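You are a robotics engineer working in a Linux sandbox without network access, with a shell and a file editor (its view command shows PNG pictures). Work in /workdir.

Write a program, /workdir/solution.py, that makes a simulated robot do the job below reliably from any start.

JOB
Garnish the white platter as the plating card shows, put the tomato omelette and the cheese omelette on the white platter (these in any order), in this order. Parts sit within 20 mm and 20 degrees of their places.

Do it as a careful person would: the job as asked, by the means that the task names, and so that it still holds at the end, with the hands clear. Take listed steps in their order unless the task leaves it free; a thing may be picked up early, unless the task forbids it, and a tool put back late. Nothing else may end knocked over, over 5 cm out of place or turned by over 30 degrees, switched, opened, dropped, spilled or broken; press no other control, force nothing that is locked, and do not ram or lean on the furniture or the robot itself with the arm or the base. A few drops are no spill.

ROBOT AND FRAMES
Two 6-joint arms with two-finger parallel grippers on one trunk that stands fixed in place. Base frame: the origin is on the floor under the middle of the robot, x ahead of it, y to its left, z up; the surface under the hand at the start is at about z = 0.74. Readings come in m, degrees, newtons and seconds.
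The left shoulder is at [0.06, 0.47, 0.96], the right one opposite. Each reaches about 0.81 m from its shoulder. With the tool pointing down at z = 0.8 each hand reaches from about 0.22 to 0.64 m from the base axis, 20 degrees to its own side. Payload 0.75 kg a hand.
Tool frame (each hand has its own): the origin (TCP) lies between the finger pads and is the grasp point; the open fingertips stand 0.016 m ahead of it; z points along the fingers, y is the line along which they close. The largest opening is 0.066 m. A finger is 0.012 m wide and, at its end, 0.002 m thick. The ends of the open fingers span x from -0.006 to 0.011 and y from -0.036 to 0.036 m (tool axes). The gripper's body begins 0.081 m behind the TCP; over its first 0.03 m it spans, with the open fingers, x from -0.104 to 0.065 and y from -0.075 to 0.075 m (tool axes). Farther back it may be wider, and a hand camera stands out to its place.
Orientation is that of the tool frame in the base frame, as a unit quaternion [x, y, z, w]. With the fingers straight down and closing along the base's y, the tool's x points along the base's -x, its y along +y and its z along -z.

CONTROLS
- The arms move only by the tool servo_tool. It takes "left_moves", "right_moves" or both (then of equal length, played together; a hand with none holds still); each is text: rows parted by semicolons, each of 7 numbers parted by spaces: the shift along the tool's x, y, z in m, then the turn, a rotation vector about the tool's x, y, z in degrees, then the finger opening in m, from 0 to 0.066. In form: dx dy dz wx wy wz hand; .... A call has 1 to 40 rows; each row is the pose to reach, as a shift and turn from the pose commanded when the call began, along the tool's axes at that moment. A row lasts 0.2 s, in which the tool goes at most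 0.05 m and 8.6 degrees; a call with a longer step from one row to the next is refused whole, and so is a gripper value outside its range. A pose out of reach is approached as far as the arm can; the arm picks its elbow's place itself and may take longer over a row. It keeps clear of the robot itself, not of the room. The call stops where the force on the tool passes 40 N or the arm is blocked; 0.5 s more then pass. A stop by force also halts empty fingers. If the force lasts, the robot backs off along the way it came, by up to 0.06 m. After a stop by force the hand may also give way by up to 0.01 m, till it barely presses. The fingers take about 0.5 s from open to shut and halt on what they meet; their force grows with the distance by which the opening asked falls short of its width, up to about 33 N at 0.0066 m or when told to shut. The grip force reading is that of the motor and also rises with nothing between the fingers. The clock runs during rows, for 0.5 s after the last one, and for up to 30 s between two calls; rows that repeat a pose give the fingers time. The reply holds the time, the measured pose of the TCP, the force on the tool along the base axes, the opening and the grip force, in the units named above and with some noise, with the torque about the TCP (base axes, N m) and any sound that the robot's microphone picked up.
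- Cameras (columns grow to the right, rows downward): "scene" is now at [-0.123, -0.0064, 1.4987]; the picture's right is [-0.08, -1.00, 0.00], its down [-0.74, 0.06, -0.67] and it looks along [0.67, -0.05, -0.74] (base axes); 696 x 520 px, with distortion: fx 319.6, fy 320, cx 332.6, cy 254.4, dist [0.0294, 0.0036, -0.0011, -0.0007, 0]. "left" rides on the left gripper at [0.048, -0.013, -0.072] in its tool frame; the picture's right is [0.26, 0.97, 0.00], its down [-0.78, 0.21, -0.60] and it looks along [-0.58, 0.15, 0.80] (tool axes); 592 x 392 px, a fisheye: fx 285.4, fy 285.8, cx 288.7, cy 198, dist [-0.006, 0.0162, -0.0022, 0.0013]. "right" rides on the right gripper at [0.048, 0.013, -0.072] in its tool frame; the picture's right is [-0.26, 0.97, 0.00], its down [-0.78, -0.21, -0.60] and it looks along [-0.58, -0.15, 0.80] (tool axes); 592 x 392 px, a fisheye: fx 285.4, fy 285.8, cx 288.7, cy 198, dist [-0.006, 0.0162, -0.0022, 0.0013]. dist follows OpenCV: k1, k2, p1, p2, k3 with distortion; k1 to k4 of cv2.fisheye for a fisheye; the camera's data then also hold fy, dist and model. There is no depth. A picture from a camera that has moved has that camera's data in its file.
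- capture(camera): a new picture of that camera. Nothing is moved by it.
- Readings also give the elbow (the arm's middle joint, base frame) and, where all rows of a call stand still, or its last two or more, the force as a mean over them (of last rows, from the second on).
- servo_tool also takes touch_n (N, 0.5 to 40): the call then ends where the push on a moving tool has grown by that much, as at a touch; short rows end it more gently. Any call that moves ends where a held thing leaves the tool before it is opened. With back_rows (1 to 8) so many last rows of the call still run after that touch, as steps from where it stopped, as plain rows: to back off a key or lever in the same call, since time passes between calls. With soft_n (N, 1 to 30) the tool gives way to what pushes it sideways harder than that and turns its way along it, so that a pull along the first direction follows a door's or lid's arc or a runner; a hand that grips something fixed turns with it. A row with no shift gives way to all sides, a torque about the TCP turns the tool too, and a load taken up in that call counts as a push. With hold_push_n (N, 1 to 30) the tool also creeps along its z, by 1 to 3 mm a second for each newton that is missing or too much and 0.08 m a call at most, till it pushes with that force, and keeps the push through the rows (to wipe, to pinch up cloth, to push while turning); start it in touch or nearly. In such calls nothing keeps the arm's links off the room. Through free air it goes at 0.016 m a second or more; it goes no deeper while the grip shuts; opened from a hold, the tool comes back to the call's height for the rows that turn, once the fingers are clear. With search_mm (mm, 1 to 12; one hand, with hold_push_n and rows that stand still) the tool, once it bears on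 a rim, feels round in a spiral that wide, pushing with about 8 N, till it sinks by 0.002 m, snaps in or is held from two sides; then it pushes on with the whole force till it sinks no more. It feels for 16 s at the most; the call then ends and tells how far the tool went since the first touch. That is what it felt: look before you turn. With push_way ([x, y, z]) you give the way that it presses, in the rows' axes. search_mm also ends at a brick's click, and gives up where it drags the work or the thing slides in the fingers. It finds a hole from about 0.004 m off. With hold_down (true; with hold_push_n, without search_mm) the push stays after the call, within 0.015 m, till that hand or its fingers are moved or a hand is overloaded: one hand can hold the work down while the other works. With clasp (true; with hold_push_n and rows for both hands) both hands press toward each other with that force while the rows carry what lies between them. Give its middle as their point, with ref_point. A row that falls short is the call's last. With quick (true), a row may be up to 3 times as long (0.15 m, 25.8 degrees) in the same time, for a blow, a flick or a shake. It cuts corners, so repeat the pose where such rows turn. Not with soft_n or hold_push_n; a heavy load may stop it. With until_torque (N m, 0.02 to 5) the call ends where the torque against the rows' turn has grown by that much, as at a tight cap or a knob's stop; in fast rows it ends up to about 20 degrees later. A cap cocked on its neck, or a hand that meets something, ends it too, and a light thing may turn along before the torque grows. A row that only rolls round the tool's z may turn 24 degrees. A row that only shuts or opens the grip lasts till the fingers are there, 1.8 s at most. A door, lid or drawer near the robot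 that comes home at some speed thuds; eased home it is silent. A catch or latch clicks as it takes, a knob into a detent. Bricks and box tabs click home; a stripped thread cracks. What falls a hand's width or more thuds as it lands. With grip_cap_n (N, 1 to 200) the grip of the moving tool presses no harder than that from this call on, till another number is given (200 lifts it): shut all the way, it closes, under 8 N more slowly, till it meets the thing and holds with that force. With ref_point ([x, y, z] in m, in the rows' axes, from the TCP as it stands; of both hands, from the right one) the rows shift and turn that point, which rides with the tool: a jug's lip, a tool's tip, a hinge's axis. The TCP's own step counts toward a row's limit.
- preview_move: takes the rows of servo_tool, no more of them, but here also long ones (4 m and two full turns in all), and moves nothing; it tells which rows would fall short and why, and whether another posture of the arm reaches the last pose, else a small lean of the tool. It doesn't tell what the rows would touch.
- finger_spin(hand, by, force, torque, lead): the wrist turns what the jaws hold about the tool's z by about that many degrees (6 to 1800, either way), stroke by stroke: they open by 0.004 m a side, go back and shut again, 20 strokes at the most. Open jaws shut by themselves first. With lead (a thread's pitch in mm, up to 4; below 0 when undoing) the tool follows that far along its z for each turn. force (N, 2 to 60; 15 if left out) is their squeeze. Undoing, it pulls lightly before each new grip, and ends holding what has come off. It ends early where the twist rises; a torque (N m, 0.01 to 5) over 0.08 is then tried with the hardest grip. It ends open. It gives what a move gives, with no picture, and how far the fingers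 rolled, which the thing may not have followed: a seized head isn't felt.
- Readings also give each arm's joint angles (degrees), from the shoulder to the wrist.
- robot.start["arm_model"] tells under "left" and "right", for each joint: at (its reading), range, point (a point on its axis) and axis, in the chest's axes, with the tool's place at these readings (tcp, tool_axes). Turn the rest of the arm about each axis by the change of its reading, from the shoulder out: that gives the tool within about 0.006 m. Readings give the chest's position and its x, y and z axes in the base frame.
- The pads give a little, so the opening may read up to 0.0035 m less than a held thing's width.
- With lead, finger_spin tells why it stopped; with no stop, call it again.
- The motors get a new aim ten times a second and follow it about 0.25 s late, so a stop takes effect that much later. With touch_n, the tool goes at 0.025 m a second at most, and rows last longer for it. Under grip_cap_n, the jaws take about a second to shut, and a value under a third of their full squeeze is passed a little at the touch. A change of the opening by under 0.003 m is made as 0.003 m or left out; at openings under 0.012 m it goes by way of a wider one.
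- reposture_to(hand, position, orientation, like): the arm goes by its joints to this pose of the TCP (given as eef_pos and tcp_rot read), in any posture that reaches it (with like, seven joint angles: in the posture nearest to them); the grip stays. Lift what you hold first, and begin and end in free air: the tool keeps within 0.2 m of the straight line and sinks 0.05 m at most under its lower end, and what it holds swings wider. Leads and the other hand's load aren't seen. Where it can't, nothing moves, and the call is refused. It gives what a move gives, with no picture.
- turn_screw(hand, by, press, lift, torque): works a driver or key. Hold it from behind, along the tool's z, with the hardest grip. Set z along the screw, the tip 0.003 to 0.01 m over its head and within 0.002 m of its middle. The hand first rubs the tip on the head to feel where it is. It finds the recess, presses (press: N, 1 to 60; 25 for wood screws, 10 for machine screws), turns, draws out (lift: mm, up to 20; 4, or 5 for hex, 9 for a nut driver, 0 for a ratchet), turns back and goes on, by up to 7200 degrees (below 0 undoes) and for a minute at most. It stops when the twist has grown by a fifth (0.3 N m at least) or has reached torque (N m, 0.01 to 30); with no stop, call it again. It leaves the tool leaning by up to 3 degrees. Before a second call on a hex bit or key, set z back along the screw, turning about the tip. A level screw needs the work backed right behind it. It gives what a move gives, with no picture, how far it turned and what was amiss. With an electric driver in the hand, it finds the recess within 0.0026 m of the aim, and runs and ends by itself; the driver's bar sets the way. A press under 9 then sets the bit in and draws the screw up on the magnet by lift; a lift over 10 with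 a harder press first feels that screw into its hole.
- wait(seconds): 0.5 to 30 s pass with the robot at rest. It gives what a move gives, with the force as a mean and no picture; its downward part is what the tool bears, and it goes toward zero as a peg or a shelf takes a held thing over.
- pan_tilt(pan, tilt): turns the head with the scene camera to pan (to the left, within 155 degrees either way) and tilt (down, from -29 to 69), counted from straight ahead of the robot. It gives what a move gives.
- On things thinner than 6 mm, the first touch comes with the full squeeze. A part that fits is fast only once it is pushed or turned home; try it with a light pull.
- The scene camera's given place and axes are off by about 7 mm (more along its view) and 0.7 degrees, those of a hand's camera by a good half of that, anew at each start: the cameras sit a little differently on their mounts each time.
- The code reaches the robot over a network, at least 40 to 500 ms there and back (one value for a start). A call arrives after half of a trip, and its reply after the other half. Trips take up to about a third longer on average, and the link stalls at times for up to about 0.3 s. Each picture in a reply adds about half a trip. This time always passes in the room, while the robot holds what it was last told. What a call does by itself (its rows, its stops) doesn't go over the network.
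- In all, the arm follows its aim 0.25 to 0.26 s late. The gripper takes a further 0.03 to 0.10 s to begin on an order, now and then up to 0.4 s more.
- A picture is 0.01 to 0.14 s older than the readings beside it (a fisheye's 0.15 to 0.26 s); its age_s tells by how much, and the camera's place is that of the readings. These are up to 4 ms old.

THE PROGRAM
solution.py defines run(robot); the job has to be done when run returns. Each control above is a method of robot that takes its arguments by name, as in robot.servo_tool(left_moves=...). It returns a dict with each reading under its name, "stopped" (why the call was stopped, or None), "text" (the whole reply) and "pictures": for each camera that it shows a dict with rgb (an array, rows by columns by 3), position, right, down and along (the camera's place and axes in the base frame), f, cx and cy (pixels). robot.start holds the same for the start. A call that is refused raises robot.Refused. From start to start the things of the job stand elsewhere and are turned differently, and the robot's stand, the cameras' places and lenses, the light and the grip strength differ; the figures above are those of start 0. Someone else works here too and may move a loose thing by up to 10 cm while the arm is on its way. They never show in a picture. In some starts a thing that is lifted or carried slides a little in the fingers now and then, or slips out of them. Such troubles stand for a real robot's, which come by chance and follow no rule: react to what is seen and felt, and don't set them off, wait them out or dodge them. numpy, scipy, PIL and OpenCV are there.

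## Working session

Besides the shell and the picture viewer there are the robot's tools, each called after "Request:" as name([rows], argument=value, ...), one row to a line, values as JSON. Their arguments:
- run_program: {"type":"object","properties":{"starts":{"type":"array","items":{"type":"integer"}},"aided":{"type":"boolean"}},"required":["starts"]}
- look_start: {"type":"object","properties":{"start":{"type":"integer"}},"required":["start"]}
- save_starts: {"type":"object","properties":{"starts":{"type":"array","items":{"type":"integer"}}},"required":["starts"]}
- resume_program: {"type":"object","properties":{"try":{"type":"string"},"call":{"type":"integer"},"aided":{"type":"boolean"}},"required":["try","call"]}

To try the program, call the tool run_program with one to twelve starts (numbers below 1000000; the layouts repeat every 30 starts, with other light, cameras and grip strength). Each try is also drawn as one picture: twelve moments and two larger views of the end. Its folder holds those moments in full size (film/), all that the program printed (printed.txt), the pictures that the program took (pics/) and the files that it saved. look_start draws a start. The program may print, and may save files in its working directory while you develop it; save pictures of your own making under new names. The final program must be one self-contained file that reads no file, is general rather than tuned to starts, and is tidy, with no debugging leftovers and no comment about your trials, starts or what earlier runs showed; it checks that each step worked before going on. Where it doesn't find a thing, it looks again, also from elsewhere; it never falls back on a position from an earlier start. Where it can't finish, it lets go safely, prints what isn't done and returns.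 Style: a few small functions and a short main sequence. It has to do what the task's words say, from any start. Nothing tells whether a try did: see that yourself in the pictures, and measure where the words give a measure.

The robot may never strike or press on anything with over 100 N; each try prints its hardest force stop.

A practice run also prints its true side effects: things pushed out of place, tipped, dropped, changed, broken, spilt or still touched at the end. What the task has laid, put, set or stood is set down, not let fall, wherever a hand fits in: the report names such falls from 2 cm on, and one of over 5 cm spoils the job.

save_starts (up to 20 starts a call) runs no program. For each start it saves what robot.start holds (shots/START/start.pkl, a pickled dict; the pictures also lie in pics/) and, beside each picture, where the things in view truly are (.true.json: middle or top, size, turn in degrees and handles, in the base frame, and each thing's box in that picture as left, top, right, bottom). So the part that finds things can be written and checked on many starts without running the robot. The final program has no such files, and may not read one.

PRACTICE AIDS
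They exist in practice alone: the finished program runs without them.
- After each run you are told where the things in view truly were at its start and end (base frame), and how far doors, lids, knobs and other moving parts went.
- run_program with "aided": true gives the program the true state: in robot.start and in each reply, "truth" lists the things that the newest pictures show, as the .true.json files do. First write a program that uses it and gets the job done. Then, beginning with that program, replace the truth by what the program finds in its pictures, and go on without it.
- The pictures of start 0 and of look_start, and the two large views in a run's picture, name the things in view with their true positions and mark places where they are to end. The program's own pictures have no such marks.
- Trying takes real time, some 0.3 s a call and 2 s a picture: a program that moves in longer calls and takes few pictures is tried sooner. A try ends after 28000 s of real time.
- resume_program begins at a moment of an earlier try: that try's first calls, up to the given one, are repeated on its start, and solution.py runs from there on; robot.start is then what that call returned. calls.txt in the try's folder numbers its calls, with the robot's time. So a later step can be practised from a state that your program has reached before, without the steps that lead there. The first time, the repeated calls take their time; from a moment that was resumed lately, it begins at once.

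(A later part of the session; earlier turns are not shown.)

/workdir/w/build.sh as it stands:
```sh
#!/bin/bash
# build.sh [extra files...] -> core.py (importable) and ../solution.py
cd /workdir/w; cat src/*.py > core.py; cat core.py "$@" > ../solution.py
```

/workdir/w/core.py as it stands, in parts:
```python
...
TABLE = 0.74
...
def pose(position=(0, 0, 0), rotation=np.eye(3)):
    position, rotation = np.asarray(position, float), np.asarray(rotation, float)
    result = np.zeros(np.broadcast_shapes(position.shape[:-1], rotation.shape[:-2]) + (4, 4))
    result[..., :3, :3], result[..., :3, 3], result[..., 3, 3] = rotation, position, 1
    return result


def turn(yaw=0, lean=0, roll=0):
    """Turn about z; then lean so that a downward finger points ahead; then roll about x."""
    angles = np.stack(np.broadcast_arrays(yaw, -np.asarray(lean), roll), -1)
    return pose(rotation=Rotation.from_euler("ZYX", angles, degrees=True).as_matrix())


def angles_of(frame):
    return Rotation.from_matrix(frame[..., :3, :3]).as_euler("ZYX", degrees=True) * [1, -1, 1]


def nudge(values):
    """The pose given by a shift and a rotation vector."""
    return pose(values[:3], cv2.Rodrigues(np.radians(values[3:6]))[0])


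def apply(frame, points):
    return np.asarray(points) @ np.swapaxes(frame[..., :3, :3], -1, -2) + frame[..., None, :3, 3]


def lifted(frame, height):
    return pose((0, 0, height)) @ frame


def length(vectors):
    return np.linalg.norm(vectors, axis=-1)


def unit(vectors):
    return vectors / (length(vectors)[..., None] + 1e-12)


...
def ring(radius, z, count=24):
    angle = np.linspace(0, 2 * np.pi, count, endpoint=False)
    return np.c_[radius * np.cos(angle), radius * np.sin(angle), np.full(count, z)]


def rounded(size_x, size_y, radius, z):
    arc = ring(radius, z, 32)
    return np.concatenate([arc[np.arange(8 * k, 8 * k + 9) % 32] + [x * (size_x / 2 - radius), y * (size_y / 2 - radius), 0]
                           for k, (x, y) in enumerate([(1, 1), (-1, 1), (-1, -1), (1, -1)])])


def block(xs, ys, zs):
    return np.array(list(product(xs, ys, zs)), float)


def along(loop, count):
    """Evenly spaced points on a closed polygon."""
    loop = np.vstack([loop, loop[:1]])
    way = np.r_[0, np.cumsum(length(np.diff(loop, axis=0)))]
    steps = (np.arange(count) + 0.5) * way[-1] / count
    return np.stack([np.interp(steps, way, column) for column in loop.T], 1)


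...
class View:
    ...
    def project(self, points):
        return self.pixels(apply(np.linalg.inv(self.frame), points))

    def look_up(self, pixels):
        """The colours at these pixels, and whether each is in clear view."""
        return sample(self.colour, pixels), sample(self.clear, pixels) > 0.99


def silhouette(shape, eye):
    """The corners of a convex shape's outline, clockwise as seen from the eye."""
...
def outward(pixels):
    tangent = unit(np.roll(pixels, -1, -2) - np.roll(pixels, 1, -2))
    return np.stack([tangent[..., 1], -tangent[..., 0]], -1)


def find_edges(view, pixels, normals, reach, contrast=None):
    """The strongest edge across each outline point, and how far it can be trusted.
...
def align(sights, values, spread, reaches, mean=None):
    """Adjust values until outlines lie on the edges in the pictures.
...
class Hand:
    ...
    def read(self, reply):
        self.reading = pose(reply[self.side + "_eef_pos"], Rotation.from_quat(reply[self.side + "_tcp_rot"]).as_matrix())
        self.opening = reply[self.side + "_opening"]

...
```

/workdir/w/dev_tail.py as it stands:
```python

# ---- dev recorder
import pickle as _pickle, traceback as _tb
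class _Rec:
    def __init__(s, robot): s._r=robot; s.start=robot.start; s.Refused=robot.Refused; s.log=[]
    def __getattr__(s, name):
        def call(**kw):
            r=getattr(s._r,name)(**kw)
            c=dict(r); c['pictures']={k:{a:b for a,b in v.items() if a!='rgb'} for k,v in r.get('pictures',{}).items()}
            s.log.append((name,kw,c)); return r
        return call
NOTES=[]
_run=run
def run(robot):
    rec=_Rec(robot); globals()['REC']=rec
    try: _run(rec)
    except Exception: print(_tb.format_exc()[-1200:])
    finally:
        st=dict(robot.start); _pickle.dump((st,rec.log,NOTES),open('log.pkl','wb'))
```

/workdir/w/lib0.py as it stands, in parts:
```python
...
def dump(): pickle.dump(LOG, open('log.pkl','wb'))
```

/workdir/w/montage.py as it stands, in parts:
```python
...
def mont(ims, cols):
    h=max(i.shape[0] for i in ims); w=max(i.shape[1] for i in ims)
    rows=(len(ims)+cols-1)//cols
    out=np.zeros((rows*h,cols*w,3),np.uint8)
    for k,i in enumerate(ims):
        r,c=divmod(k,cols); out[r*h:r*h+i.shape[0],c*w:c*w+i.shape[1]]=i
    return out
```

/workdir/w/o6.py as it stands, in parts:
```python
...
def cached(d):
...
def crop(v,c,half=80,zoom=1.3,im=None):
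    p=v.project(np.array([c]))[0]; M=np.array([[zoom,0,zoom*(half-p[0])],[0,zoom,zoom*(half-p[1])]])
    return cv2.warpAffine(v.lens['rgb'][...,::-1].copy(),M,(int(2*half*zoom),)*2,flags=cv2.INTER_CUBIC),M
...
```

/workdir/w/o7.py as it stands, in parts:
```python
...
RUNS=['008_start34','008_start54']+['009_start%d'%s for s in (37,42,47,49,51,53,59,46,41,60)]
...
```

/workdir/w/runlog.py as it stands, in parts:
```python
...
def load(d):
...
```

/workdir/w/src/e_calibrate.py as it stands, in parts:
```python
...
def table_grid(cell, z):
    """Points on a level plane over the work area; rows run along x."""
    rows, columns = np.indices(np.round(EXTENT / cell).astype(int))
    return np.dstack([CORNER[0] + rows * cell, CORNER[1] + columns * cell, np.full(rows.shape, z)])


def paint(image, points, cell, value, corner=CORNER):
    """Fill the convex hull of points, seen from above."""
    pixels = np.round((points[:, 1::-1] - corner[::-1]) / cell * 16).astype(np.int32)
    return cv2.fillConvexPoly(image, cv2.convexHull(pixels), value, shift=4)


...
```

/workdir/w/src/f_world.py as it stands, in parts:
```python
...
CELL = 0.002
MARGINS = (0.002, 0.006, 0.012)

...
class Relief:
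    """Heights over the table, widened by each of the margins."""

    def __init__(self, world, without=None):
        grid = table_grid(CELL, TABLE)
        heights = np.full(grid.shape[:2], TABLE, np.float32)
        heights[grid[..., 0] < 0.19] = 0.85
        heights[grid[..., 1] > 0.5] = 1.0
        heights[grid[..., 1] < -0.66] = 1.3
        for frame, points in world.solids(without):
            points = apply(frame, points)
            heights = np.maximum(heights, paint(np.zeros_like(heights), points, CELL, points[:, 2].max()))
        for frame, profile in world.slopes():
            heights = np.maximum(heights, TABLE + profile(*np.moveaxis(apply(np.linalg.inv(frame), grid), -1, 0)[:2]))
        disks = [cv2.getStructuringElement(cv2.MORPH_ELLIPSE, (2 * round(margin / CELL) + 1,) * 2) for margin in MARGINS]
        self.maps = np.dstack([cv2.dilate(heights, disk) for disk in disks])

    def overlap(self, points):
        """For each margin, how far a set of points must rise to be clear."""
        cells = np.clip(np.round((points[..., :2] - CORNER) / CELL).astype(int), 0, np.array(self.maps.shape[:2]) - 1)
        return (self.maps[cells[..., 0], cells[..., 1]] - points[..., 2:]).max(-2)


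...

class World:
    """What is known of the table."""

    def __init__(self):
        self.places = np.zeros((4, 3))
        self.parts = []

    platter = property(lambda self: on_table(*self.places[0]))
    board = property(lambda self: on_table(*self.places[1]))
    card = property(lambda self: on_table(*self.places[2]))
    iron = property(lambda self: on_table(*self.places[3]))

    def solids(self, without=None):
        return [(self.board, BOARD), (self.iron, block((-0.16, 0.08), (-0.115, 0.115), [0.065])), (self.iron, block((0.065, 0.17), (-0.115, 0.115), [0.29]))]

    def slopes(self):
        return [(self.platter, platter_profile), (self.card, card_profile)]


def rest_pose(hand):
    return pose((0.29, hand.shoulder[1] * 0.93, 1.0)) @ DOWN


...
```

View /workdir/w/m0.png

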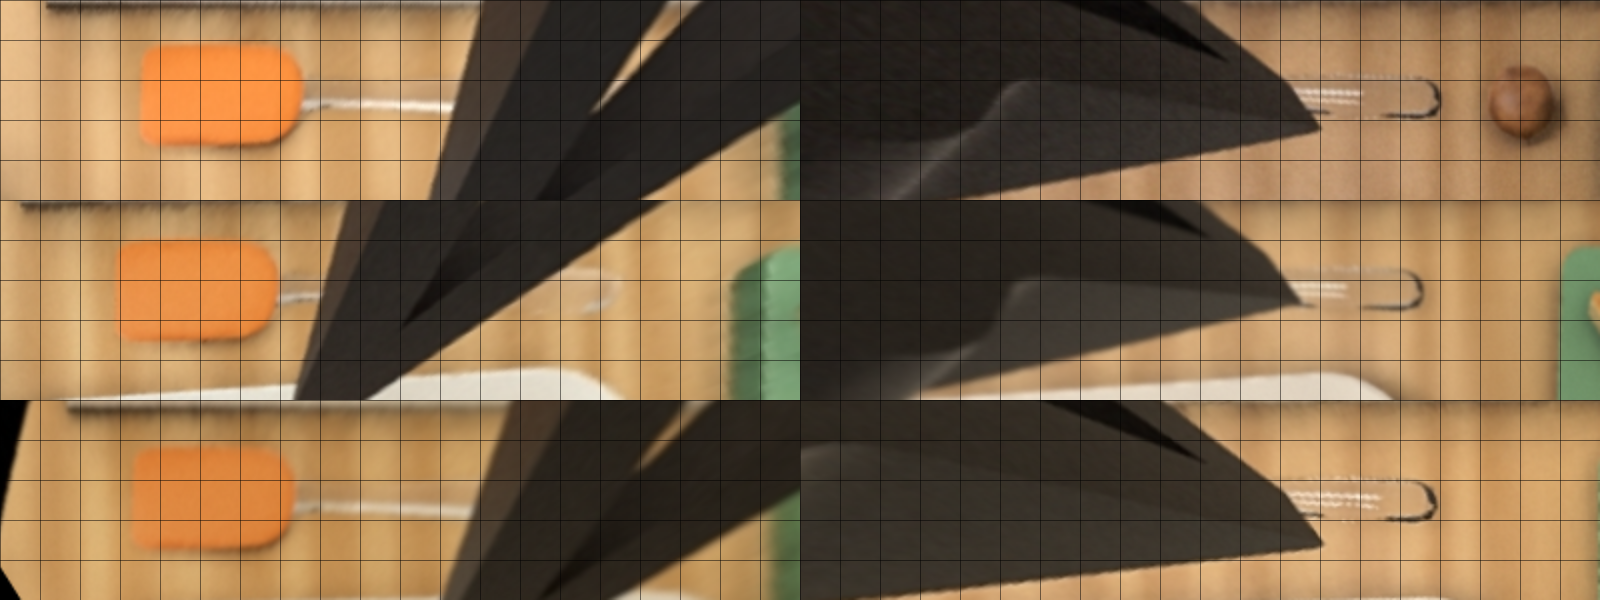

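```bash
cd /workdir/w; cat > src/b_things.py <<'EOF'

def lathe(*profile):
    return np.vstack([ring(radius / 1000, z / 1000) for radius, z in profile])


# ---------------------------------------------------------------- shapes

PLATTER = rounded(0.251, 0.331, 0.045, 0.0165)
BOARD = np.vstack([rounded(0.32, 0.21, 0.012, z) for z in (0.001, 0.012)])
CARD = np.array([[0, 0.21, 0.002], [0, -0.21, 0.002], [0.147, -0.21, 0.262], [0.147, 0.21, 0.262]])
PLATE = np.vstack([rounded(0.124, 0.205, 0.007, z) for z in (0.047, 0.0495)] + [block([0.075], (-0.096, 0.096), [0.047])])
SPATULA = [rounded(0.05, 0.08, 0.01, 0.009), block((-0.003, 0.003), (-0.12, -0.04), [0.01]),
           rounded(0.02, 0.095, 0.008, 0.013) - [0, 0.163, 0]]

# Cross sections of a finger, with y counted outward from the fingertip's inner face.
FINGER = np.vstack([block((-0.0012, 0.0088), (0, 0.0011), [0.016]), block((-0.0187, 0.0192), (0.0046, 0.0228), [-0.035]),
                    block((-0.026, 0.026), (0.006, 0.036), [-0.050]), block((-0.026, 0.026), (0.006, 0.036), [-0.075])])
DOWN = pose(rotation=np.diag([-1, 1, -1]))


@dataclass(eq=False)
class Kind:
    """A kind of part: convex, centred on its origin, and gripped along its y axis."""
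    name: str
    shape: np.ndarray
    colour: tuple  # log brightness, redness and yellowness, less those of the table
    faces: tuple = ()  # rims of its flat top and bottom
    round: bool = True
    ragged: np.ndarray = None  # the contrast that shows its outline, if that is uneven

    def outline(self, eye):
        faces = [face for face in self.faces if (eye[2] - face[0, 2]) * np.sign(face[0, 2]) > 0.02]
        return [along(silhouette(loop, eye), 48) for loop in [self.shape, *faces]]


TRIANGLE = np.array([[35, 17, 0], [34, 19.5, 0], [-34, 19.5, 0], [-35, 17, 0], [-3, -19.5, 0], [3, -19.5, 0]]) / 1000
SLICES = (TRIANGLE + [0, 0, 0.007], TRIANGLE - [0, 0, 0.007])
LENS = lathe((8, 13), (18, 8), (24.5, 0), (20, -7), (10, -13))

TOMATO = Kind("tomato slice", lathe((21.5, 6.5), (22, 0), (21, -3), (18, -6.5)), (-0.25, 0.56, -0.04), (lathe((21.5, 6.5)),))
TOAST = Kind("toast triangle", np.vstack(SLICES), (-0.05, 0.07, 0.13), SLICES, round=False)
POT = Kind("relish pot", lathe((25, 13.5), (23, -13.5)), (-0.35, 0.5, 0), (lathe((25, 13.5)), lathe((22, 13.5))))
MUSHROOM = Kind("mushroom", lathe((4, 9.5), (9, 8), (13, 5), (15.8, 1), (16.8, -3), (15.5, -7), (11, -9.5)),
                (-0.3, 0.1, -0.01), (lathe((11, -9.5)),))
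PARSLEY = Kind("parsley tuft", lathe((7, 10), (13, 6), (16, 0), (13, -6), (7, -10)), (-1, -0.57, 0.6), ragged=np.array([-0.3, -0.3, 0.3]))
OMELETTE = Kind("omelette", LENS * [2.1, 1, 1] * (1 - [0, 0.2, 0] * (LENS[:, :1] / 0.0245) ** 2), (0.05, 0, 0),
                round=False, ragged=np.array([0.3, 0, 0.2]))

# The plating card, step by step: x ahead, y to the left and yaw, from the platter's middle.
PLATING = ([(TOMATO, x, 0.113, 0) for x in (0.075, 0.025, -0.025, -0.075)]
           + [(TOAST, 0.0805, y, -90) for y in (0.04, -0.04)]
           + [(POT, 0.0705, -0.112, 0)]
           + [(MUSHROOM, x, -0.117, 0) for x in (0.0155, -0.0315, -0.0785)]
           + [(PARSLEY, -0.0855, 0, 0)]
           + [(OMELETTE, -0.008, -0.032, -40), (OMELETTE, -0.002, 0.046, -40)])


@dataclass(eq=False)
class Part:
    kind: Kind
    frame: np.ndarray
    score: float = 0.0

    @property
    def centre(self):
        return self.frame[:3, 3]
EOF
cat > src/g_find.py <<'EOF'

# ---------------------------------------------------------------- finding the parts

def edge_field(image, floor):
    """Edge directions as complex numbers with doubled angles, of size near 1 where the step is above floor."""
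    slope = (cv2.Sobel(image, -1, 1, 0) + 1j * cv2.Sobel(image, -1, 0, 1)) / 8
    field = (np.atleast_3d(slope) ** 2).sum(-1)
    return field / (abs(field) + floor ** 2)


class Chart:
    """Several views blended into one picture from straight above, in colours relative to the table's."""

    def __init__(self, world, views):
        self.grid, ground = table_grid(CELL, TABLE), Relief(world, bare=True).heights
        self.grid[..., 2] = cv2.GaussianBlur(np.minimum(ground, TABLE + 0.04), (0, 0), 3) + 0.011
        wood = (ground == TABLE) & (abs(self.grid[..., 0] - world.places[1, 0] - 0.07) < 0.25) & (abs(self.grid[..., 1] + 0.1) < 0.5)
        total, weights = 0, 1e-9
        for view in views:
            colour, clear = view.look_up(view.project(self.grid))
            rays = view.frame[:3, 3] - self.grid
            weight = cv2.blur(cv2.erode(clear * 1.0, np.ones((7, 7))), (7, 7)) * unit(rays)[..., 2] ** 8 / length(rays) ** 3
            if view is views[0]:
                colour = first = colour - np.median(colour[wood], 0)
            total += weight[..., None] * (colour - np.median((colour - first)[(weight > weight.max() / 5) & (ground < 0.8)], 0))
            weights += weight
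        self.colour, self.free = total / weights[..., None], ground < 0.8
        self.edges = edge_field(self.colour * [1, 2, 2], 0.04)

    def likeness(self, colour):
        return np.exp(-length((self.colour - colour) / [0.5, 0.16, 0.14]) ** 2 / (1 + abs(colour[1]) + abs(colour[2])) ** 2)

    def match(self, pieces, colour, yaws):
        """For each cell, how well a footprint fits there by its edges and its first piece's colour, and at which yaw."""
        size, likeness, scores = int(length(np.vstack(pieces)).max() / CELL) + 4, self.likeness(colour), []
        for yaw in yaws:
            masks = [paint(np.zeros((2 * size + 1,) * 2), apply(turn(yaw), piece), CELL, 1, np.full(2, -size * CELL)) for piece in pieces]
            rim = edge_field(cv2.GaussianBlur(np.max(masks, 0), (0, 0), 1), 0.15)
            edges = cv2.filter2D(self.edges.real, -1, rim.real) + cv2.filter2D(self.edges.imag, -1, rim.imag)
            scores.append(edges / abs(rim).sum() * cv2.filter2D(likeness, -1, masks[0] / masks[0].sum()).clip(0) ** 0.5)
        return np.max(scores, 0) * self.free, np.array(yaws)[np.argmax(scores, 0)]

    def candidates(self, kind, taken, count):
        """The likeliest places for a kind of part, away from the points that are taken."""
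        score, yaw = self.match([kind.shape], kind.colour, [0] if kind.round else range(0, 360, 10))
        if kind is POT:
            score *= cv2.filter2D(self.likeness((-0.6, -0.1, -0.35)), -1, np.pad(np.zeros((15, 15)), 6, constant_values=0.01))
        found = []
        for _ in range(count):
            for point in taken + [frame[:3, 3] for frame, _ in found]:
                score[length(self.grid[..., :2] - point[:2]) < 0.03] = 0
            cell = np.unravel_index(score.argmax(), score.shape)
            found.append((pose(self.grid[cell]) @ turn(yaw[cell]), score[cell]))
        return found
EOF
python3 - <<'EOF'
def sub(f,a,b):
    s=open(f).read(); assert a in s,(f,a); open(f,'w').write(s.replace(a,b))
f='src/f_world.py'
sub(f,'def __init__(self, world, without=None):','def __init__(self, world, without=None, bare=False):')
sub(f,'world.solids(without):','[(world.board, BOARD)] + ([] if bare else world.solids(without)):')
sub(f,'        self.maps =','        self.heights = heights.astype(np.float32)\n        self.maps =')
s=open(f).read(); i=s.index('        return [(self.board, BOARD), (self.iron'); j=s.index('def rest_pose')
s=s[:i]+'''        spatula = [] if self.spatula is None else [(self.spatula, piece) for piece in SPATULA]
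        return spatula + [(part.frame, part.kind.shape) for part in self.parts if part is not without]

    def slopes(self):
        return [(self.platter, platter_profile), (self.card, card_profile), (self.iron, iron_profile)]


'''+s[j:]
s=s.replace("self.parts = []","self.spatula, self.parts = None, []")
s=s.replace('''class World:''','''def iron_profile(x, y):
    """The hot plate with its two wells and its handle, and the open lid behind it."""
    lengthwise, crosswise = 0.86 * x + 0.51 * (abs(y) - 0.0515), 0.86 * (abs(y) - 0.0515) - 0.51 * x
    inside = 0.08 - np.hypot(lengthwise, abs(crosswise) + 0.043)
    height = np.interp(x, [0.06, 0.062, 0.076, 0.135], [0.05, 0.06, 0.06, 0.29]) - np.clip(2 * inside, 0, 0.016)
    return np.where((abs(y) < 0.107) & (x > -0.155) & (x < 0.18), height, 0)


class World:''')
open(f,'w').write(s)
EOF
./build.sh e5.py dev_tail.py; cat > p1.py <<'EOF'
from o7 import *
from multiprocessing import Pool
KINDS={k.name.split()[-1]:k for k in(POT,PARSLEY,TOMATO,MUSHROOM,TOAST,OMELETTE)}
N=dict(zip(KINDS.values(),(1,1,4,3,2,2)))
def one(d):
    world,hands,ov,views,close,st=cached(d); t=time.time()
    ch=Chart(world,[ov]+views[:15]); out=d[4:]
    sc,yw=ch.match(SPATULA,(0,.35,.35),range(-20,21)); c=np.unravel_index(sc.argmax(),sc.shape); out+=' sp %.2f %s %d'%(sc.max(),ch.grid[c][:2].round(3),yw[c])
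    taken=[ch.grid[c]]
    for k,n in N.items():
        T=[world.gauge(x['centre']) for v,x in close[::2] if KINDS[x['name'].split()[-1]] is k]
        C=ch.candidates(k,taken,n+1); out+=' | '+k.name[:3]
        for f,s in C:
            e=min(length(c[:2]-f[:2,3]) for c in T); out+=' %.2f%s'%(s,'(%d)'%(e*1000) if e<.025 else 'x')
        taken+=[f[:3,3] for f,s in C[:n]]
    print(out,'%.1fs'%(time.time()-t))
if __name__=='__main__': Pool(2).map(one,RUNS)
EOF
OMP_NUM_THREADS=1 python3 p1.py
```

```text
start37 sp 0.38 [0.578 0.058] -1 | rel 0.71(5) 0.13x | par 0.68(1) 0.03x | tom 0.79(0) 0.79(1) 0.70(1) 0.69(1) 0.16x | mus 0.75(0) 0.59(4) 0.50(4) 0.33x | toa 0.75(1) 0.60(2) 0.37x | ome 0.42x 0.41(7) 0.40x 6.1s
start42 sp 0.43 [0.586 0.018] 1 | rel 0.53(8) 0.13x | par 0.69(1) 0.03x | tom 0.76(1) 0.75(0) 0.71(1) 0.70(0) 0.20x | mus 0.70(1) 0.53(0) 0.43x 0.41(2) | toa 0.75(0) 0.71(1) 0.44x | ome 0.44(2) 0.44x 0.43x 6.3s
start47 sp 0.49 [0.588 0.02 ] 0 | rel 1.08(4) 0.12x | par 0.62(1) 0.04x | tom 0.79(0) 0.68(0) 0.61(1) 0.43(1) 0.14x | mus 0.70(0) 0.58(1) 0.55(1) 0.41x | toa 0.77(1) 0.64(2) 0.39x | ome 0.45(1) 0.41x 0.41(3) 5.8s
start49 sp 0.40 [0.636 0.022] 1 | rel 0.91(9) 0.11x | par 0.69(0) 0.04x | tom 0.72(1) 0.72(1) 0.70(0) 0.56(2) 0.17x | mus 0.71(1) 0.70(0) 0.52(2) 0.42x | toa 0.75(0) 0.63(3) 0.49x | ome 0.45(1) 0.44x 0.43x 5.8s
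start59 sp 0.46 [0.64  0.014] -1 | rel 0.59(5) 0.13x | par 0.67(1) 0.03x | tom 0.78(0) 0.76(2) 0.67(1) 0.53(0) 0.14x | mus 0.59(2) 0.57(4) 0.42(4) 0.36x | toa 0.79(0) 0.58(2) 0.39x | ome 0.51x 0.47x 0.45(0) 6.0s
start46 sp 0.51 [0.558 0.026] 5 | rel 0.21(9) 0.13x | par 0.59(0) 0.03x | tom 0.76(1) 0.76(1) 0.76(0) 0.57(1) 0.17x | mus 0.75(0) 0.74(1) 0.62(0) 0.41x | toa 0.71(2) 0.63(2) 0.35x | ome 0.44x 0.42x 0.42(4) 6.7s
```

```bash
cd /workdir/w; cat >> src/g_find.py <<'EOF'


def outline_score(kind, frame, views):
    """The share of a part's visible outline that lies on edges in the views."""
    hits = []
    for view in views:
        seen_from = np.linalg.inv(view.frame) @ frame
        loops = [view.pixels(apply(seen_from, loop)) for loop in kind.outline(np.linalg.inv(seen_from)[:3, 3])]
        pixels, normals = np.vstack(loops), np.vstack([outward(loop) for loop in loops])
        slack = 0.6 + (0.0004 if kind.ragged is None else 0.002) * view.lens["f"] / length(seen_from[:3, 3])
        edges, trust = find_edges(view, pixels, normals, round(1 + 1.5 * slack), kind.ragged)
        hits += list((trust * np.exp(-(length(edges - pixels) / slack) ** 2 / 2))[view.look_up(pixels)[1]])
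    return sum(hits) / max(len(hits), 30)


def fit_part(kind, frame, views, spread, reaches):
    """Shift and turn a part, by about spread, until its outline lies on the edges in the views."""
    def placed(values):
        return pose(frame[:3, 3]) @ nudge(values) @ pose(rotation=frame[:3, :3])

    def sights(values):
        there = placed(values)
        return [(view, inverse @ there, kind.outline, kind.ragged) for view, inverse in zip(views, inverses)]

    inverses = [np.linalg.inv(view.frame) for view in views]
    frame = placed(align(sights, np.zeros(6), np.array(spread), reaches))
    return Part(kind, frame, outline_score(kind, frame, views))


def best_views(views, point, count=4):
    around = point + ring(0.02, 0, 8)
    worth = [view.look_up(view.project(around))[1].mean() ** 2 / length(view.frame[:3, 3] - point) for view in views]
    return [views[index] for index in np.argsort(worth)[::-1][:count] if worth[index] > 0]


def settle(kind, frame, ground):
    """The pose in which a part that is lowered straight down first touches the ground."""
    points = np.vstack([kind.shape, kind.shape * [0.5, 0.5, 1]])
    return lifted(frame, ground.overlap(apply(frame, points))[0])


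def locate(kind, guess, views, ground):
    """The best-fitting pose near a guess: lying flat, or else leaning, on edge or upside down."""
    views, yaw = best_views(views, guess[:3, 3]), angles_of(guess)[0]
    spot = pose(guess[:3, 3])
    reaches = (10, 7, 5, 3, 2) if kind.ragged is None else (12, 9, 7)
    flat = fit_part(kind, settle(kind, spot @ turn(yaw), ground), views, [0.01, 0.01, 0.003, 0.01, 0.01, 15], reaches)
    if kind.ragged is not None:
        return flat
    poses = [turn(way, tilt) @ turn(yaw - way) for way in range(0, 360, 60) for tilt in ((25, 135) if kind is MUSHROOM else (25,))]
    if kind is TOAST:
        poses += [turn(way, 0, -90) for way in range(0, 360, 20)]
    fits = [fit_part(kind, settle(kind, spot @ each, ground), views, [0.01, 0.01, 0.005, 15, 15, 15], reaches) for each in poses]
    best = max(fits, key=lambda part: part.score)
    return flat, best, fits
EOF
python3 - <<'EOF'
def sub(f,a,b):
    s=open(f).read(); assert a in s,(f,a); open(f,'w').write(s.replace(a,b))
sub('src/f_world.py','MARGINS = (0.002, 0.006, 0.012)','MARGINS = (0, 0.002, 0.006, 0.012)')
EOF
./build.sh e5.py dev_tail.py; cat > p2.py <<'EOF'
from p1 import *
def tilt(f): return np.degrees(np.arccos(np.clip(f[2,2],-1,1)))
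def one(d):
    world,hands,ov,views,close,st=cached(d); t=time.time(); out=[]
    ch=Chart(world,[ov]+views[:15]); ground=Relief(world,bare=True)
    for k,n in N.items():
        C=ch.candidates(k,[],n+(6 if k in(OMELETTE,MUSHROOM,TOAST) else 1)); nf=0
        for f,s in C:
            e,i=min((length(world.gauge(x['centre'])[:2]-f[:2,3]),i) for i,(v,x) in enumerate(close) if KINDS[x['name'].split()[-1]] is k); x=close[i][1]
            if e>.025:
                nf+=1
                if nf>1: continue
            r=locate(k,f,views[:15],ground); r=r if isinstance(r,tuple) else (r,r,[r])
            out.append((d,k.name,e<.025,s,x,world.gauge(x['centre']),[(p.frame,p.score) for p in (r[0],r[1],*r[2])],i))
    return out
if __name__=='__main__':
    R=sum(Pool(2).map(one,RUNS),[]); pickle.dump(R,open('/tmp/p2.pkl','wb'))
EOF
cat > p3.py <<'EOF'
from p2 import *
R=pickle.load(open('/tmp/p2.pkl','rb'))
for k in N:
    A=[r for r in R if r[1]==k.name]; F=[r for r in A if r[2] and r[4].get('tilt',0)==0]
    q=lambda a:np.percentile(a,[0,50,100],axis=0).round(2).T.tolist()
    print(k.name,len(F),'flat score',q([r[6][0][1] for r in F]),'free-flat',q([r[6][1][1]-r[6][0][1] for r in F]),'err',np.round(q([(r[6][0][0][:3,3]-r[5])*1000 for r in F]),1).tolist())
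    print('   false',[round(float(max(r[6][0][1],r[6][1][1])),2) for r in A if not r[2]])
    for r in A:
        if r[2] and r[4].get('tilt',0): print('   ',r[0][9:],'tilt',r[4]['tilt'],'chart %.2f flat %.2f free %.2f tilt %d'%(r[3],r[6][0][1],r[6][1][1],tilt(r[6][1][0])),((r[6][1][0][:3,3]-r[5])*1000).round())
EOF
time OMP_NUM_THREADS=1 python3 p2.py; python3 p3.py
```

```text
relish pot 11 flat score [0.22, 0.35, 0.53] free-flat [-0.27, -0.15, 0.1] err [[-0.3, 1.3, 14.3], [-18.2, -1.1, 0.5], [-4.1, -2.3, 0.2]]
   false [0.35, 0.32, 0.33, 0.32, 0.22, 0.28, 0.3, 0.28, 0.29, 0.31, 0.29, 0.3]
    46 tilt 26 chart 0.21 flat 0.14 free 0.28 tilt 39 [ 4. -1. -2.]
parsley tuft 7 flat score [0.66, 0.75, 0.84] free-flat [0.0, 0.0, 0.0] err [[-0.1, 0.8, 2.1], [-0.5, 0.1, 0.8], [-3.4, -2.7, -1.7]]
   false [0.05, 0.01, 0.03, 0.11, 0.05, 0.01, 0.01, 0.01, 0.0, 0.03, 0.54, 0.07]
    34 tilt 180 chart 0.67 flat 0.76 free 0.76 tilt 0 [ 2. -0. -0.]
    47 tilt 34 chart 0.62 flat 0.46 free 0.46 tilt 0 [ 2. -0. -0.]
    51 tilt 39 chart 0.57 flat 0.58 free 0.58 tilt 0 [ 3.  3. -6.]
    46 tilt 180 chart 0.59 flat 0.57 free 0.57 tilt 0 [ 3.  1. -0.]
tomato slice 38 flat score [0.5, 0.64, 0.72] free-flat [-0.02, 0.02, 0.13] err [[-0.6, 0.3, 19.5], [-20.3, 0.1, 1.1], [-0.9, 0.6, 1.6]]
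   false [0.48, 0.62, 0.45, 0.6, 0.54, 0.49, 0.43, 0.49, 0.55, 0.29, 0.57, 0.51]
    37 tilt 26 chart 0.69 flat 0.36 free 0.60 tilt 20 [ 0.  1. -1.]
    47 tilt 22 chart 0.61 flat 0.41 free 0.59 tilt 18 [0. 2. 0.]
    47 tilt 19 chart 0.43 flat 0.36 free 0.59 tilt 15 [ 1.  0. -0.]
    49 tilt 31 chart 0.56 flat 0.32 free 0.42 tilt 26 [ 1. -2. -7.]
    51 tilt 20 chart 0.45 flat 0.40 free 0.59 tilt 17 [2. 1. 2.]
    59 tilt 32 chart 0.67 flat 0.36 free 0.53 tilt 27 [1. 2. 2.]
    59 tilt 21 chart 0.53 flat 0.33 free 0.53 tilt 19 [ 1. -0.  1.]
    46 tilt 24 chart 0.57 flat 0.34 free 0.54 tilt 19 [ 1.  1. -1.]
mushroom 29 flat score [0.44, 0.64, 0.81] free-flat [-0.05, 0.05, 0.16] err [[-0.3, 0.6, 14.5], [-10.4, 0.5, 1.2], [-2.1, 0.7, 2.3]]
   false [0.33, 0.21, 0.39, 0.25, 0.26, 0.26, 0.29, 0.3, 0.25, 0.27, 0.61, 0.26]
    54 tilt 133 chart 0.47 flat 0.27 free 0.53 tilt 30 [ 1. -3.  4.]
    42 tilt 32 chart 0.53 flat 0.42 free 0.69 tilt 29 [-0.  1.  1.]
    42 tilt 47 chart 0.41 flat 0.49 free 0.62 tilt 38 [0. 0. 1.]
    59 tilt 142 chart 0.57 flat 0.40 free 0.57 tilt 24 [ 1. -2.  5.]
    59 tilt 1 chart 0.42 flat 0.62 free 0.61 tilt 1 [ 1.  1. -2.]
    60 tilt 31 chart 0.54 flat 0.42 free 0.62 tilt 29 [1. 1. 0.]
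toast triangle 19 flat score [0.48, 0.56, 0.66] free-flat [-0.2, 0.02, 0.08] err [[-0.9, 0.6, 9.6], [-18.5, -0.2, 0.8], [-1.5, 0.4, 3.5]]
   false [0.42, 0.27, 0.44, 0.26, 0.42, 0.36, 0.29, 0.39, 0.35, 0.35, 0.43, 0.43]
    34 tilt 90 chart 0.34 flat 0.30 free 0.68 tilt 91 [1. 1. 1.]
    37 tilt 15 chart 0.60 flat 0.30 free 0.59 tilt 14 [-1. -0. -0.]
    49 tilt 19 chart 0.63 flat 0.30 free 0.55 tilt 19 [-0.  0.  1.]
    51 tilt 30 chart 0.52 flat 0.21 free 0.41 tilt 29 [ 1. -0.  1.]
    53 tilt 18 chart 0.61 flat 0.28 free 0.35 tilt 28 [ 2. -4. 12.]
omelette 20 flat score [0.45, 0.54, 0.67] free-flat [0.0, 0.0, 0.0] err [[-16.7, 1.1, 8.6], [-17.6, -0.0, 2.7], [-1.6, 2.8, 4.4]]
   false [0.05, 0.04, 0.04, 0.06, 0.03, 0.01, 0.02, 0.01, 0.03, 0.01, 0.02, 0.0]
real	0m54.109s
user	1m42.557s
sys	0m3.275s
```

```bash
cd /workdir/w; cat > p4.py <<'EOF'
from p2 import *
def show(v,k,f,half=70,zoom=1.9,gam=.7):
    im,M=crop(v,f[:3,3],half,zoom); im=(255*(im/255.)**gam).astype(np.uint8); S=np.linalg.inv(v.frame)@f
    for p in v.pixels(apply(S,np.vstack(k.outline(np.linalg.inv(S)[:3,3])))): cv2.circle(im,tuple(((M@[*p,1])*16).astype(int)),10,(255,255,0),-1,cv2.LINE_AA,4)
    return im
if __name__=='__main__':
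  R=pickle.load(open('/tmp/p2.pkl','rb')); ims=[]
  for d,sel in (('008_start54',lambda x:x.get('tilt')==133 or 'pot' in x['name']or 'cheese' in x['name']),('009_start59',lambda x:x.get('tilt') in(142,32,1)),('009_start46',lambda x:'pot' in x['name']),('009_start53',lambda x:'toast' in x['name'])):
    world,hands,ov,views,close,st=cached(d); seen=set()
    for r in R:
        if r[0]==d and r[2] and sel(r[4]) and r[7] not in seen:
            seen.add(r[7]); k=KINDS[r[1].split()[-1]]; vs=[close[r[7]][0],close[r[7]+1][0]]; f=max(r[6][:2],key=lambda a:a[1])[0]
            p=fit_part(k,f,vs,[.004]*3+[5,5,5],(10,6,4,3)); print(r[1],r[4].get('tilt'),round(p.score,2),((p.centre-r[5])*1000).round(),tilt(p.frame).round())
            ims+=[show(v,k,p.frame,*((70,1.9) if k is not OMELETTE else (133,1))) for v in vs]
  cv2.imwrite('m0.png',mont(ims,6))
EOF
python3 p4.py
```

```text
relish pot 0 0.71 [ 0.  0. -0.] 1.0
mushroom 133 0.59 [ 1. -3.  5.] 31.0
omelette None 0.72 [3. 2. 4.] 1.0
tomato slice 32 0.3 [-0.  2.  3.] 28.0
mushroom 142 0.52 [ 1. -1.  5.] 23.0
mushroom 1 0.65 [ 0. -0. -0.] 1.0
relish pot 26 0.28 [ 4. -2. -2.] 37.0
toast triangle 0 0.68 [ 0.  1. -1.] 1.0
toast triangle 18 0.4 [ 3. -3. 12.] 29.0
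```

View /workdir/w/m0.png

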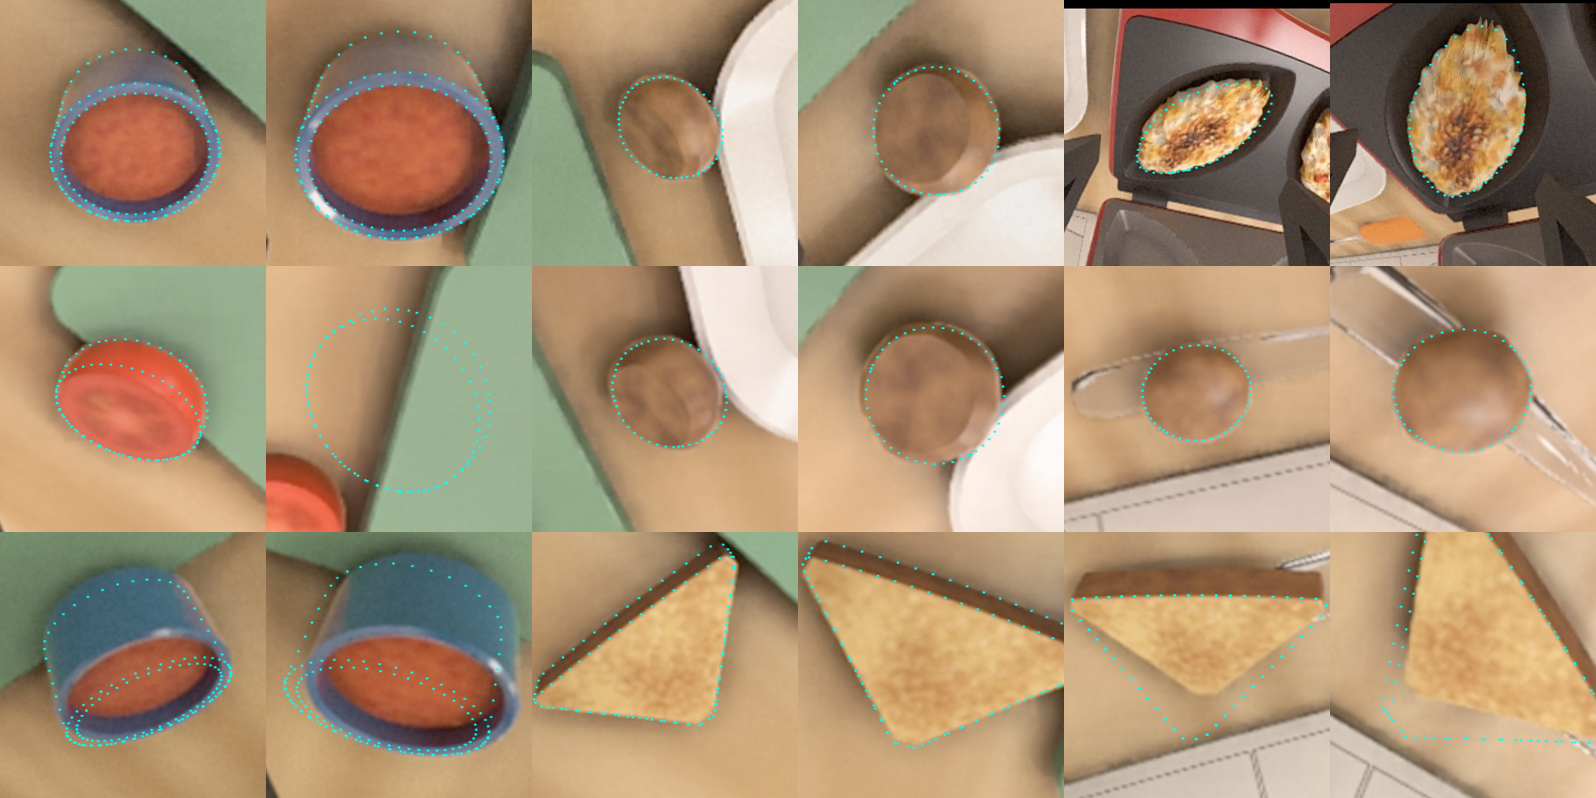

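```bash
cd /workdir/w; python3 - <<'EOF'
s=open('src/g_find.py').read(); i=s.index('def outline_score'); j=s.index('def fit_part')
s=s[:i]+'''def outline_score(kind, frame, views):
    """The share of a part's visible outline that lies on edges in the views; its faces' rims add to that."""
    outer, inner = [], []
    for view in views:
        seen_from = np.linalg.inv(view.frame) @ frame
        slack = 0.6 + kind.slack * view.lens["f"] / length(seen_from[:3, 3])
        for index, loop in enumerate(kind.outline(np.linalg.inv(seen_from)[:3, 3])):
            pixels = view.pixels(apply(seen_from, loop))
            edges, trust = find_edges(view, pixels, outward(pixels), round(1 + 1.5 * slack), kind.contrast)
            hits = trust * np.exp(-(length(edges - pixels) / slack) ** 2 / 2)
            (inner if index else outer).extend(hits[view.look_up(pixels)[1]] - 0.3 * bool(index))
    return (sum(outer) + sum(inner) / 2) / max(len(outer), 30)


'''+s[j:]
s=s.replace('kind.outline, kind.ragged)','kind.outline, kind.contrast)').replace('kind.ragged is None','kind.contrast is None').replace('kind.ragged is not None','kind.contrast is not None')
open('src/g_find.py','w').write(s)
s=open('src/b_things.py').read()
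s=s.replace("    ragged: np.ndarray = None  # the contrast that shows its outline, if that is uneven\n","    slack: float = 0.0004  # how uneven its outline is\n    contrast: np.ndarray = None  # what tells a ragged outline from the edges within it\n")
s=s.replace("ragged=","slack=0.002, contrast=").replace("(lathe((11, -9.5)),))","(lathe((13.5, -9.5)),), slack=0.0007)").replace("(15.5, -7), (11, -9.5)","(16, -6.5), (13.5, -9.5)")
open('src/b_things.py','w').write(s)
EOF
./build.sh e5.py dev_tail.py; cat > p5.py <<'EOF'
from p4 import *
import dataclasses as dc
R=pickle.load(open('/tmp/p2.pkl','rb'))
def tri(p): return np.array([[p[0],p[1],0],[p[2],p[3],0],[-p[2],p[3],0],[-p[0],p[1],0],[-p[4],p[5],0],[p[4],p[5],0]])/1000
def lens(p):
    L=lathe((8,13),(p[0],8),(p[1],p[4]),(20,-7),(10,-13)); return L*[p[2]/10,1,1]*(1-[0,p[3]/10,0]*(L[:,:1]/.0245)**2)
SP={'slice':([21.5,22,21,18,0,21],lambda p:dc.replace(TOMATO,shape=lathe((p[0],6.5),(p[1],p[4]+1),(p[2],-3),(p[3],-6.5)),faces=(lathe((p[5],6.5)),))),
 'triangle':([35,17,34,19.5,3,-19.5,7],lambda p:dc.replace(TOAST,shape=np.vstack([tri(p)+[0,0,s*p[6]/1000] for s in(1,-1)]),faces=tuple(tri(p)+[0,0,s*p[6]/1000] for s in(1,-1)))),
 'pot':([25,23,22,13.5],lambda p:dc.replace(POT,shape=lathe((p[0],p[3]),(p[1],-13.5)),faces=(lathe((p[0],p[3])),lathe((p[2],p[3]))))),
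 'mushroom':([4,9,13,15.8,16.8,16,13.5],lambda p:dc.replace(MUSHROOM,shape=lathe(*zip(p,(9.5,8,5,1,-3,-6.5,-9.5))),faces=(lathe((p[6],-9.5)),))),
 'tuft':([7,13,16,13,7],lambda p:dc.replace(PARSLEY,shape=lathe(*zip(p,(10,6,0,-6,-10))))),
 'omelette':([18,24.5,21,2,0],lambda p:dc.replace(OMELETTE,shape=lens(p)))}
def tune(key):
    I=[]
    for d in RUNS[:9]:
        world,hands,ov,views,close,st=cached(d); seen=set()
        for r in R:
            if r[0]==d and r[2] and r[1].split()[-1]==key and r[7] not in seen and (r[4].get('tilt',0)==0 or r[4]['tilt']>100 and key=='mushroom'):
                seen.add(r[7]); vs=[close[r[7]][0],close[r[7]+1][0]]; k=KINDS[key]; f=pose(r[5],r[6][0][0][:3,:3])
                if r[4].get('tilt',0): p=max([fit_part(k,f@turn(a,r[4]['tilt']),vs,[.003]*3+[8]*3,(10,6,4,3)) for a in range(0,360,30)],key=lambda p:p.score); print('inv',p.score,tilt(p.frame)); I+=[(p.frame,vs,3)]*2; continue
                p=fit_part(k,f,vs,[.003,.003,.0002,.01,.01,5],(10,6,4,3))
                if p.score>.4 and len(I)<16: I.append((p.frame,vs,.01))
        del views,close,st
    p,mk=SP[key]; p=np.array(p,float)
    def ev(p): k=mk(p); return np.mean([fit_part(k,f,vs,[.002,.002,.0002,t,t,2],(4,3) if k.contrast is None else (8,)).score for f,vs,t in I])
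    best=b0=ev(p)
    for step in (1,1,.5,.5,.25):
        for i in range(len(p)):
            for s in(1,-1):
                q=p.copy(); q[i]+=s*step; e=ev(q)
                if e>best+.001: best,p=e,q; break
    print(key,len(I),'%.3f -> %.3f'%(b0,best),p.tolist(),flush=True)
if __name__=='__main__': Pool(2).map(tune,list(SP),1)
EOF
time OMP_NUM_THREADS=1 python3 p5.py
```

```text
triangle 12 0.783 -> 0.862 [35.0, 15.5, 33.0, 19.5, 3.0, -18.75, 7.0]
slice 16 0.759 -> 0.799 [21.0, 21.5, 21.5, 18.0, 1.0, 21.0]
pot 7 0.922 -> 1.152 [25.0, 23.0, 21.75, 12.75]
inv 0.9403489184311103 132.46713040374865
inv 0.7749555119631738 143.62153220303256
mushroom 18 0.731 -> 0.772 [4.0, 9.0, 14.0, 16.3, 16.8, 16.5, 14.0]
tuft 6 0.745 -> 0.821 [8.5, 11.75, 15.5, 12.75, 7.0]
omelette 14 0.586 -> 0.798 [17.0, 26.0, 20.0, 1.5, 2.0]
real	0m33.588s
user	0m57.607s
sys	0m1.149s
```

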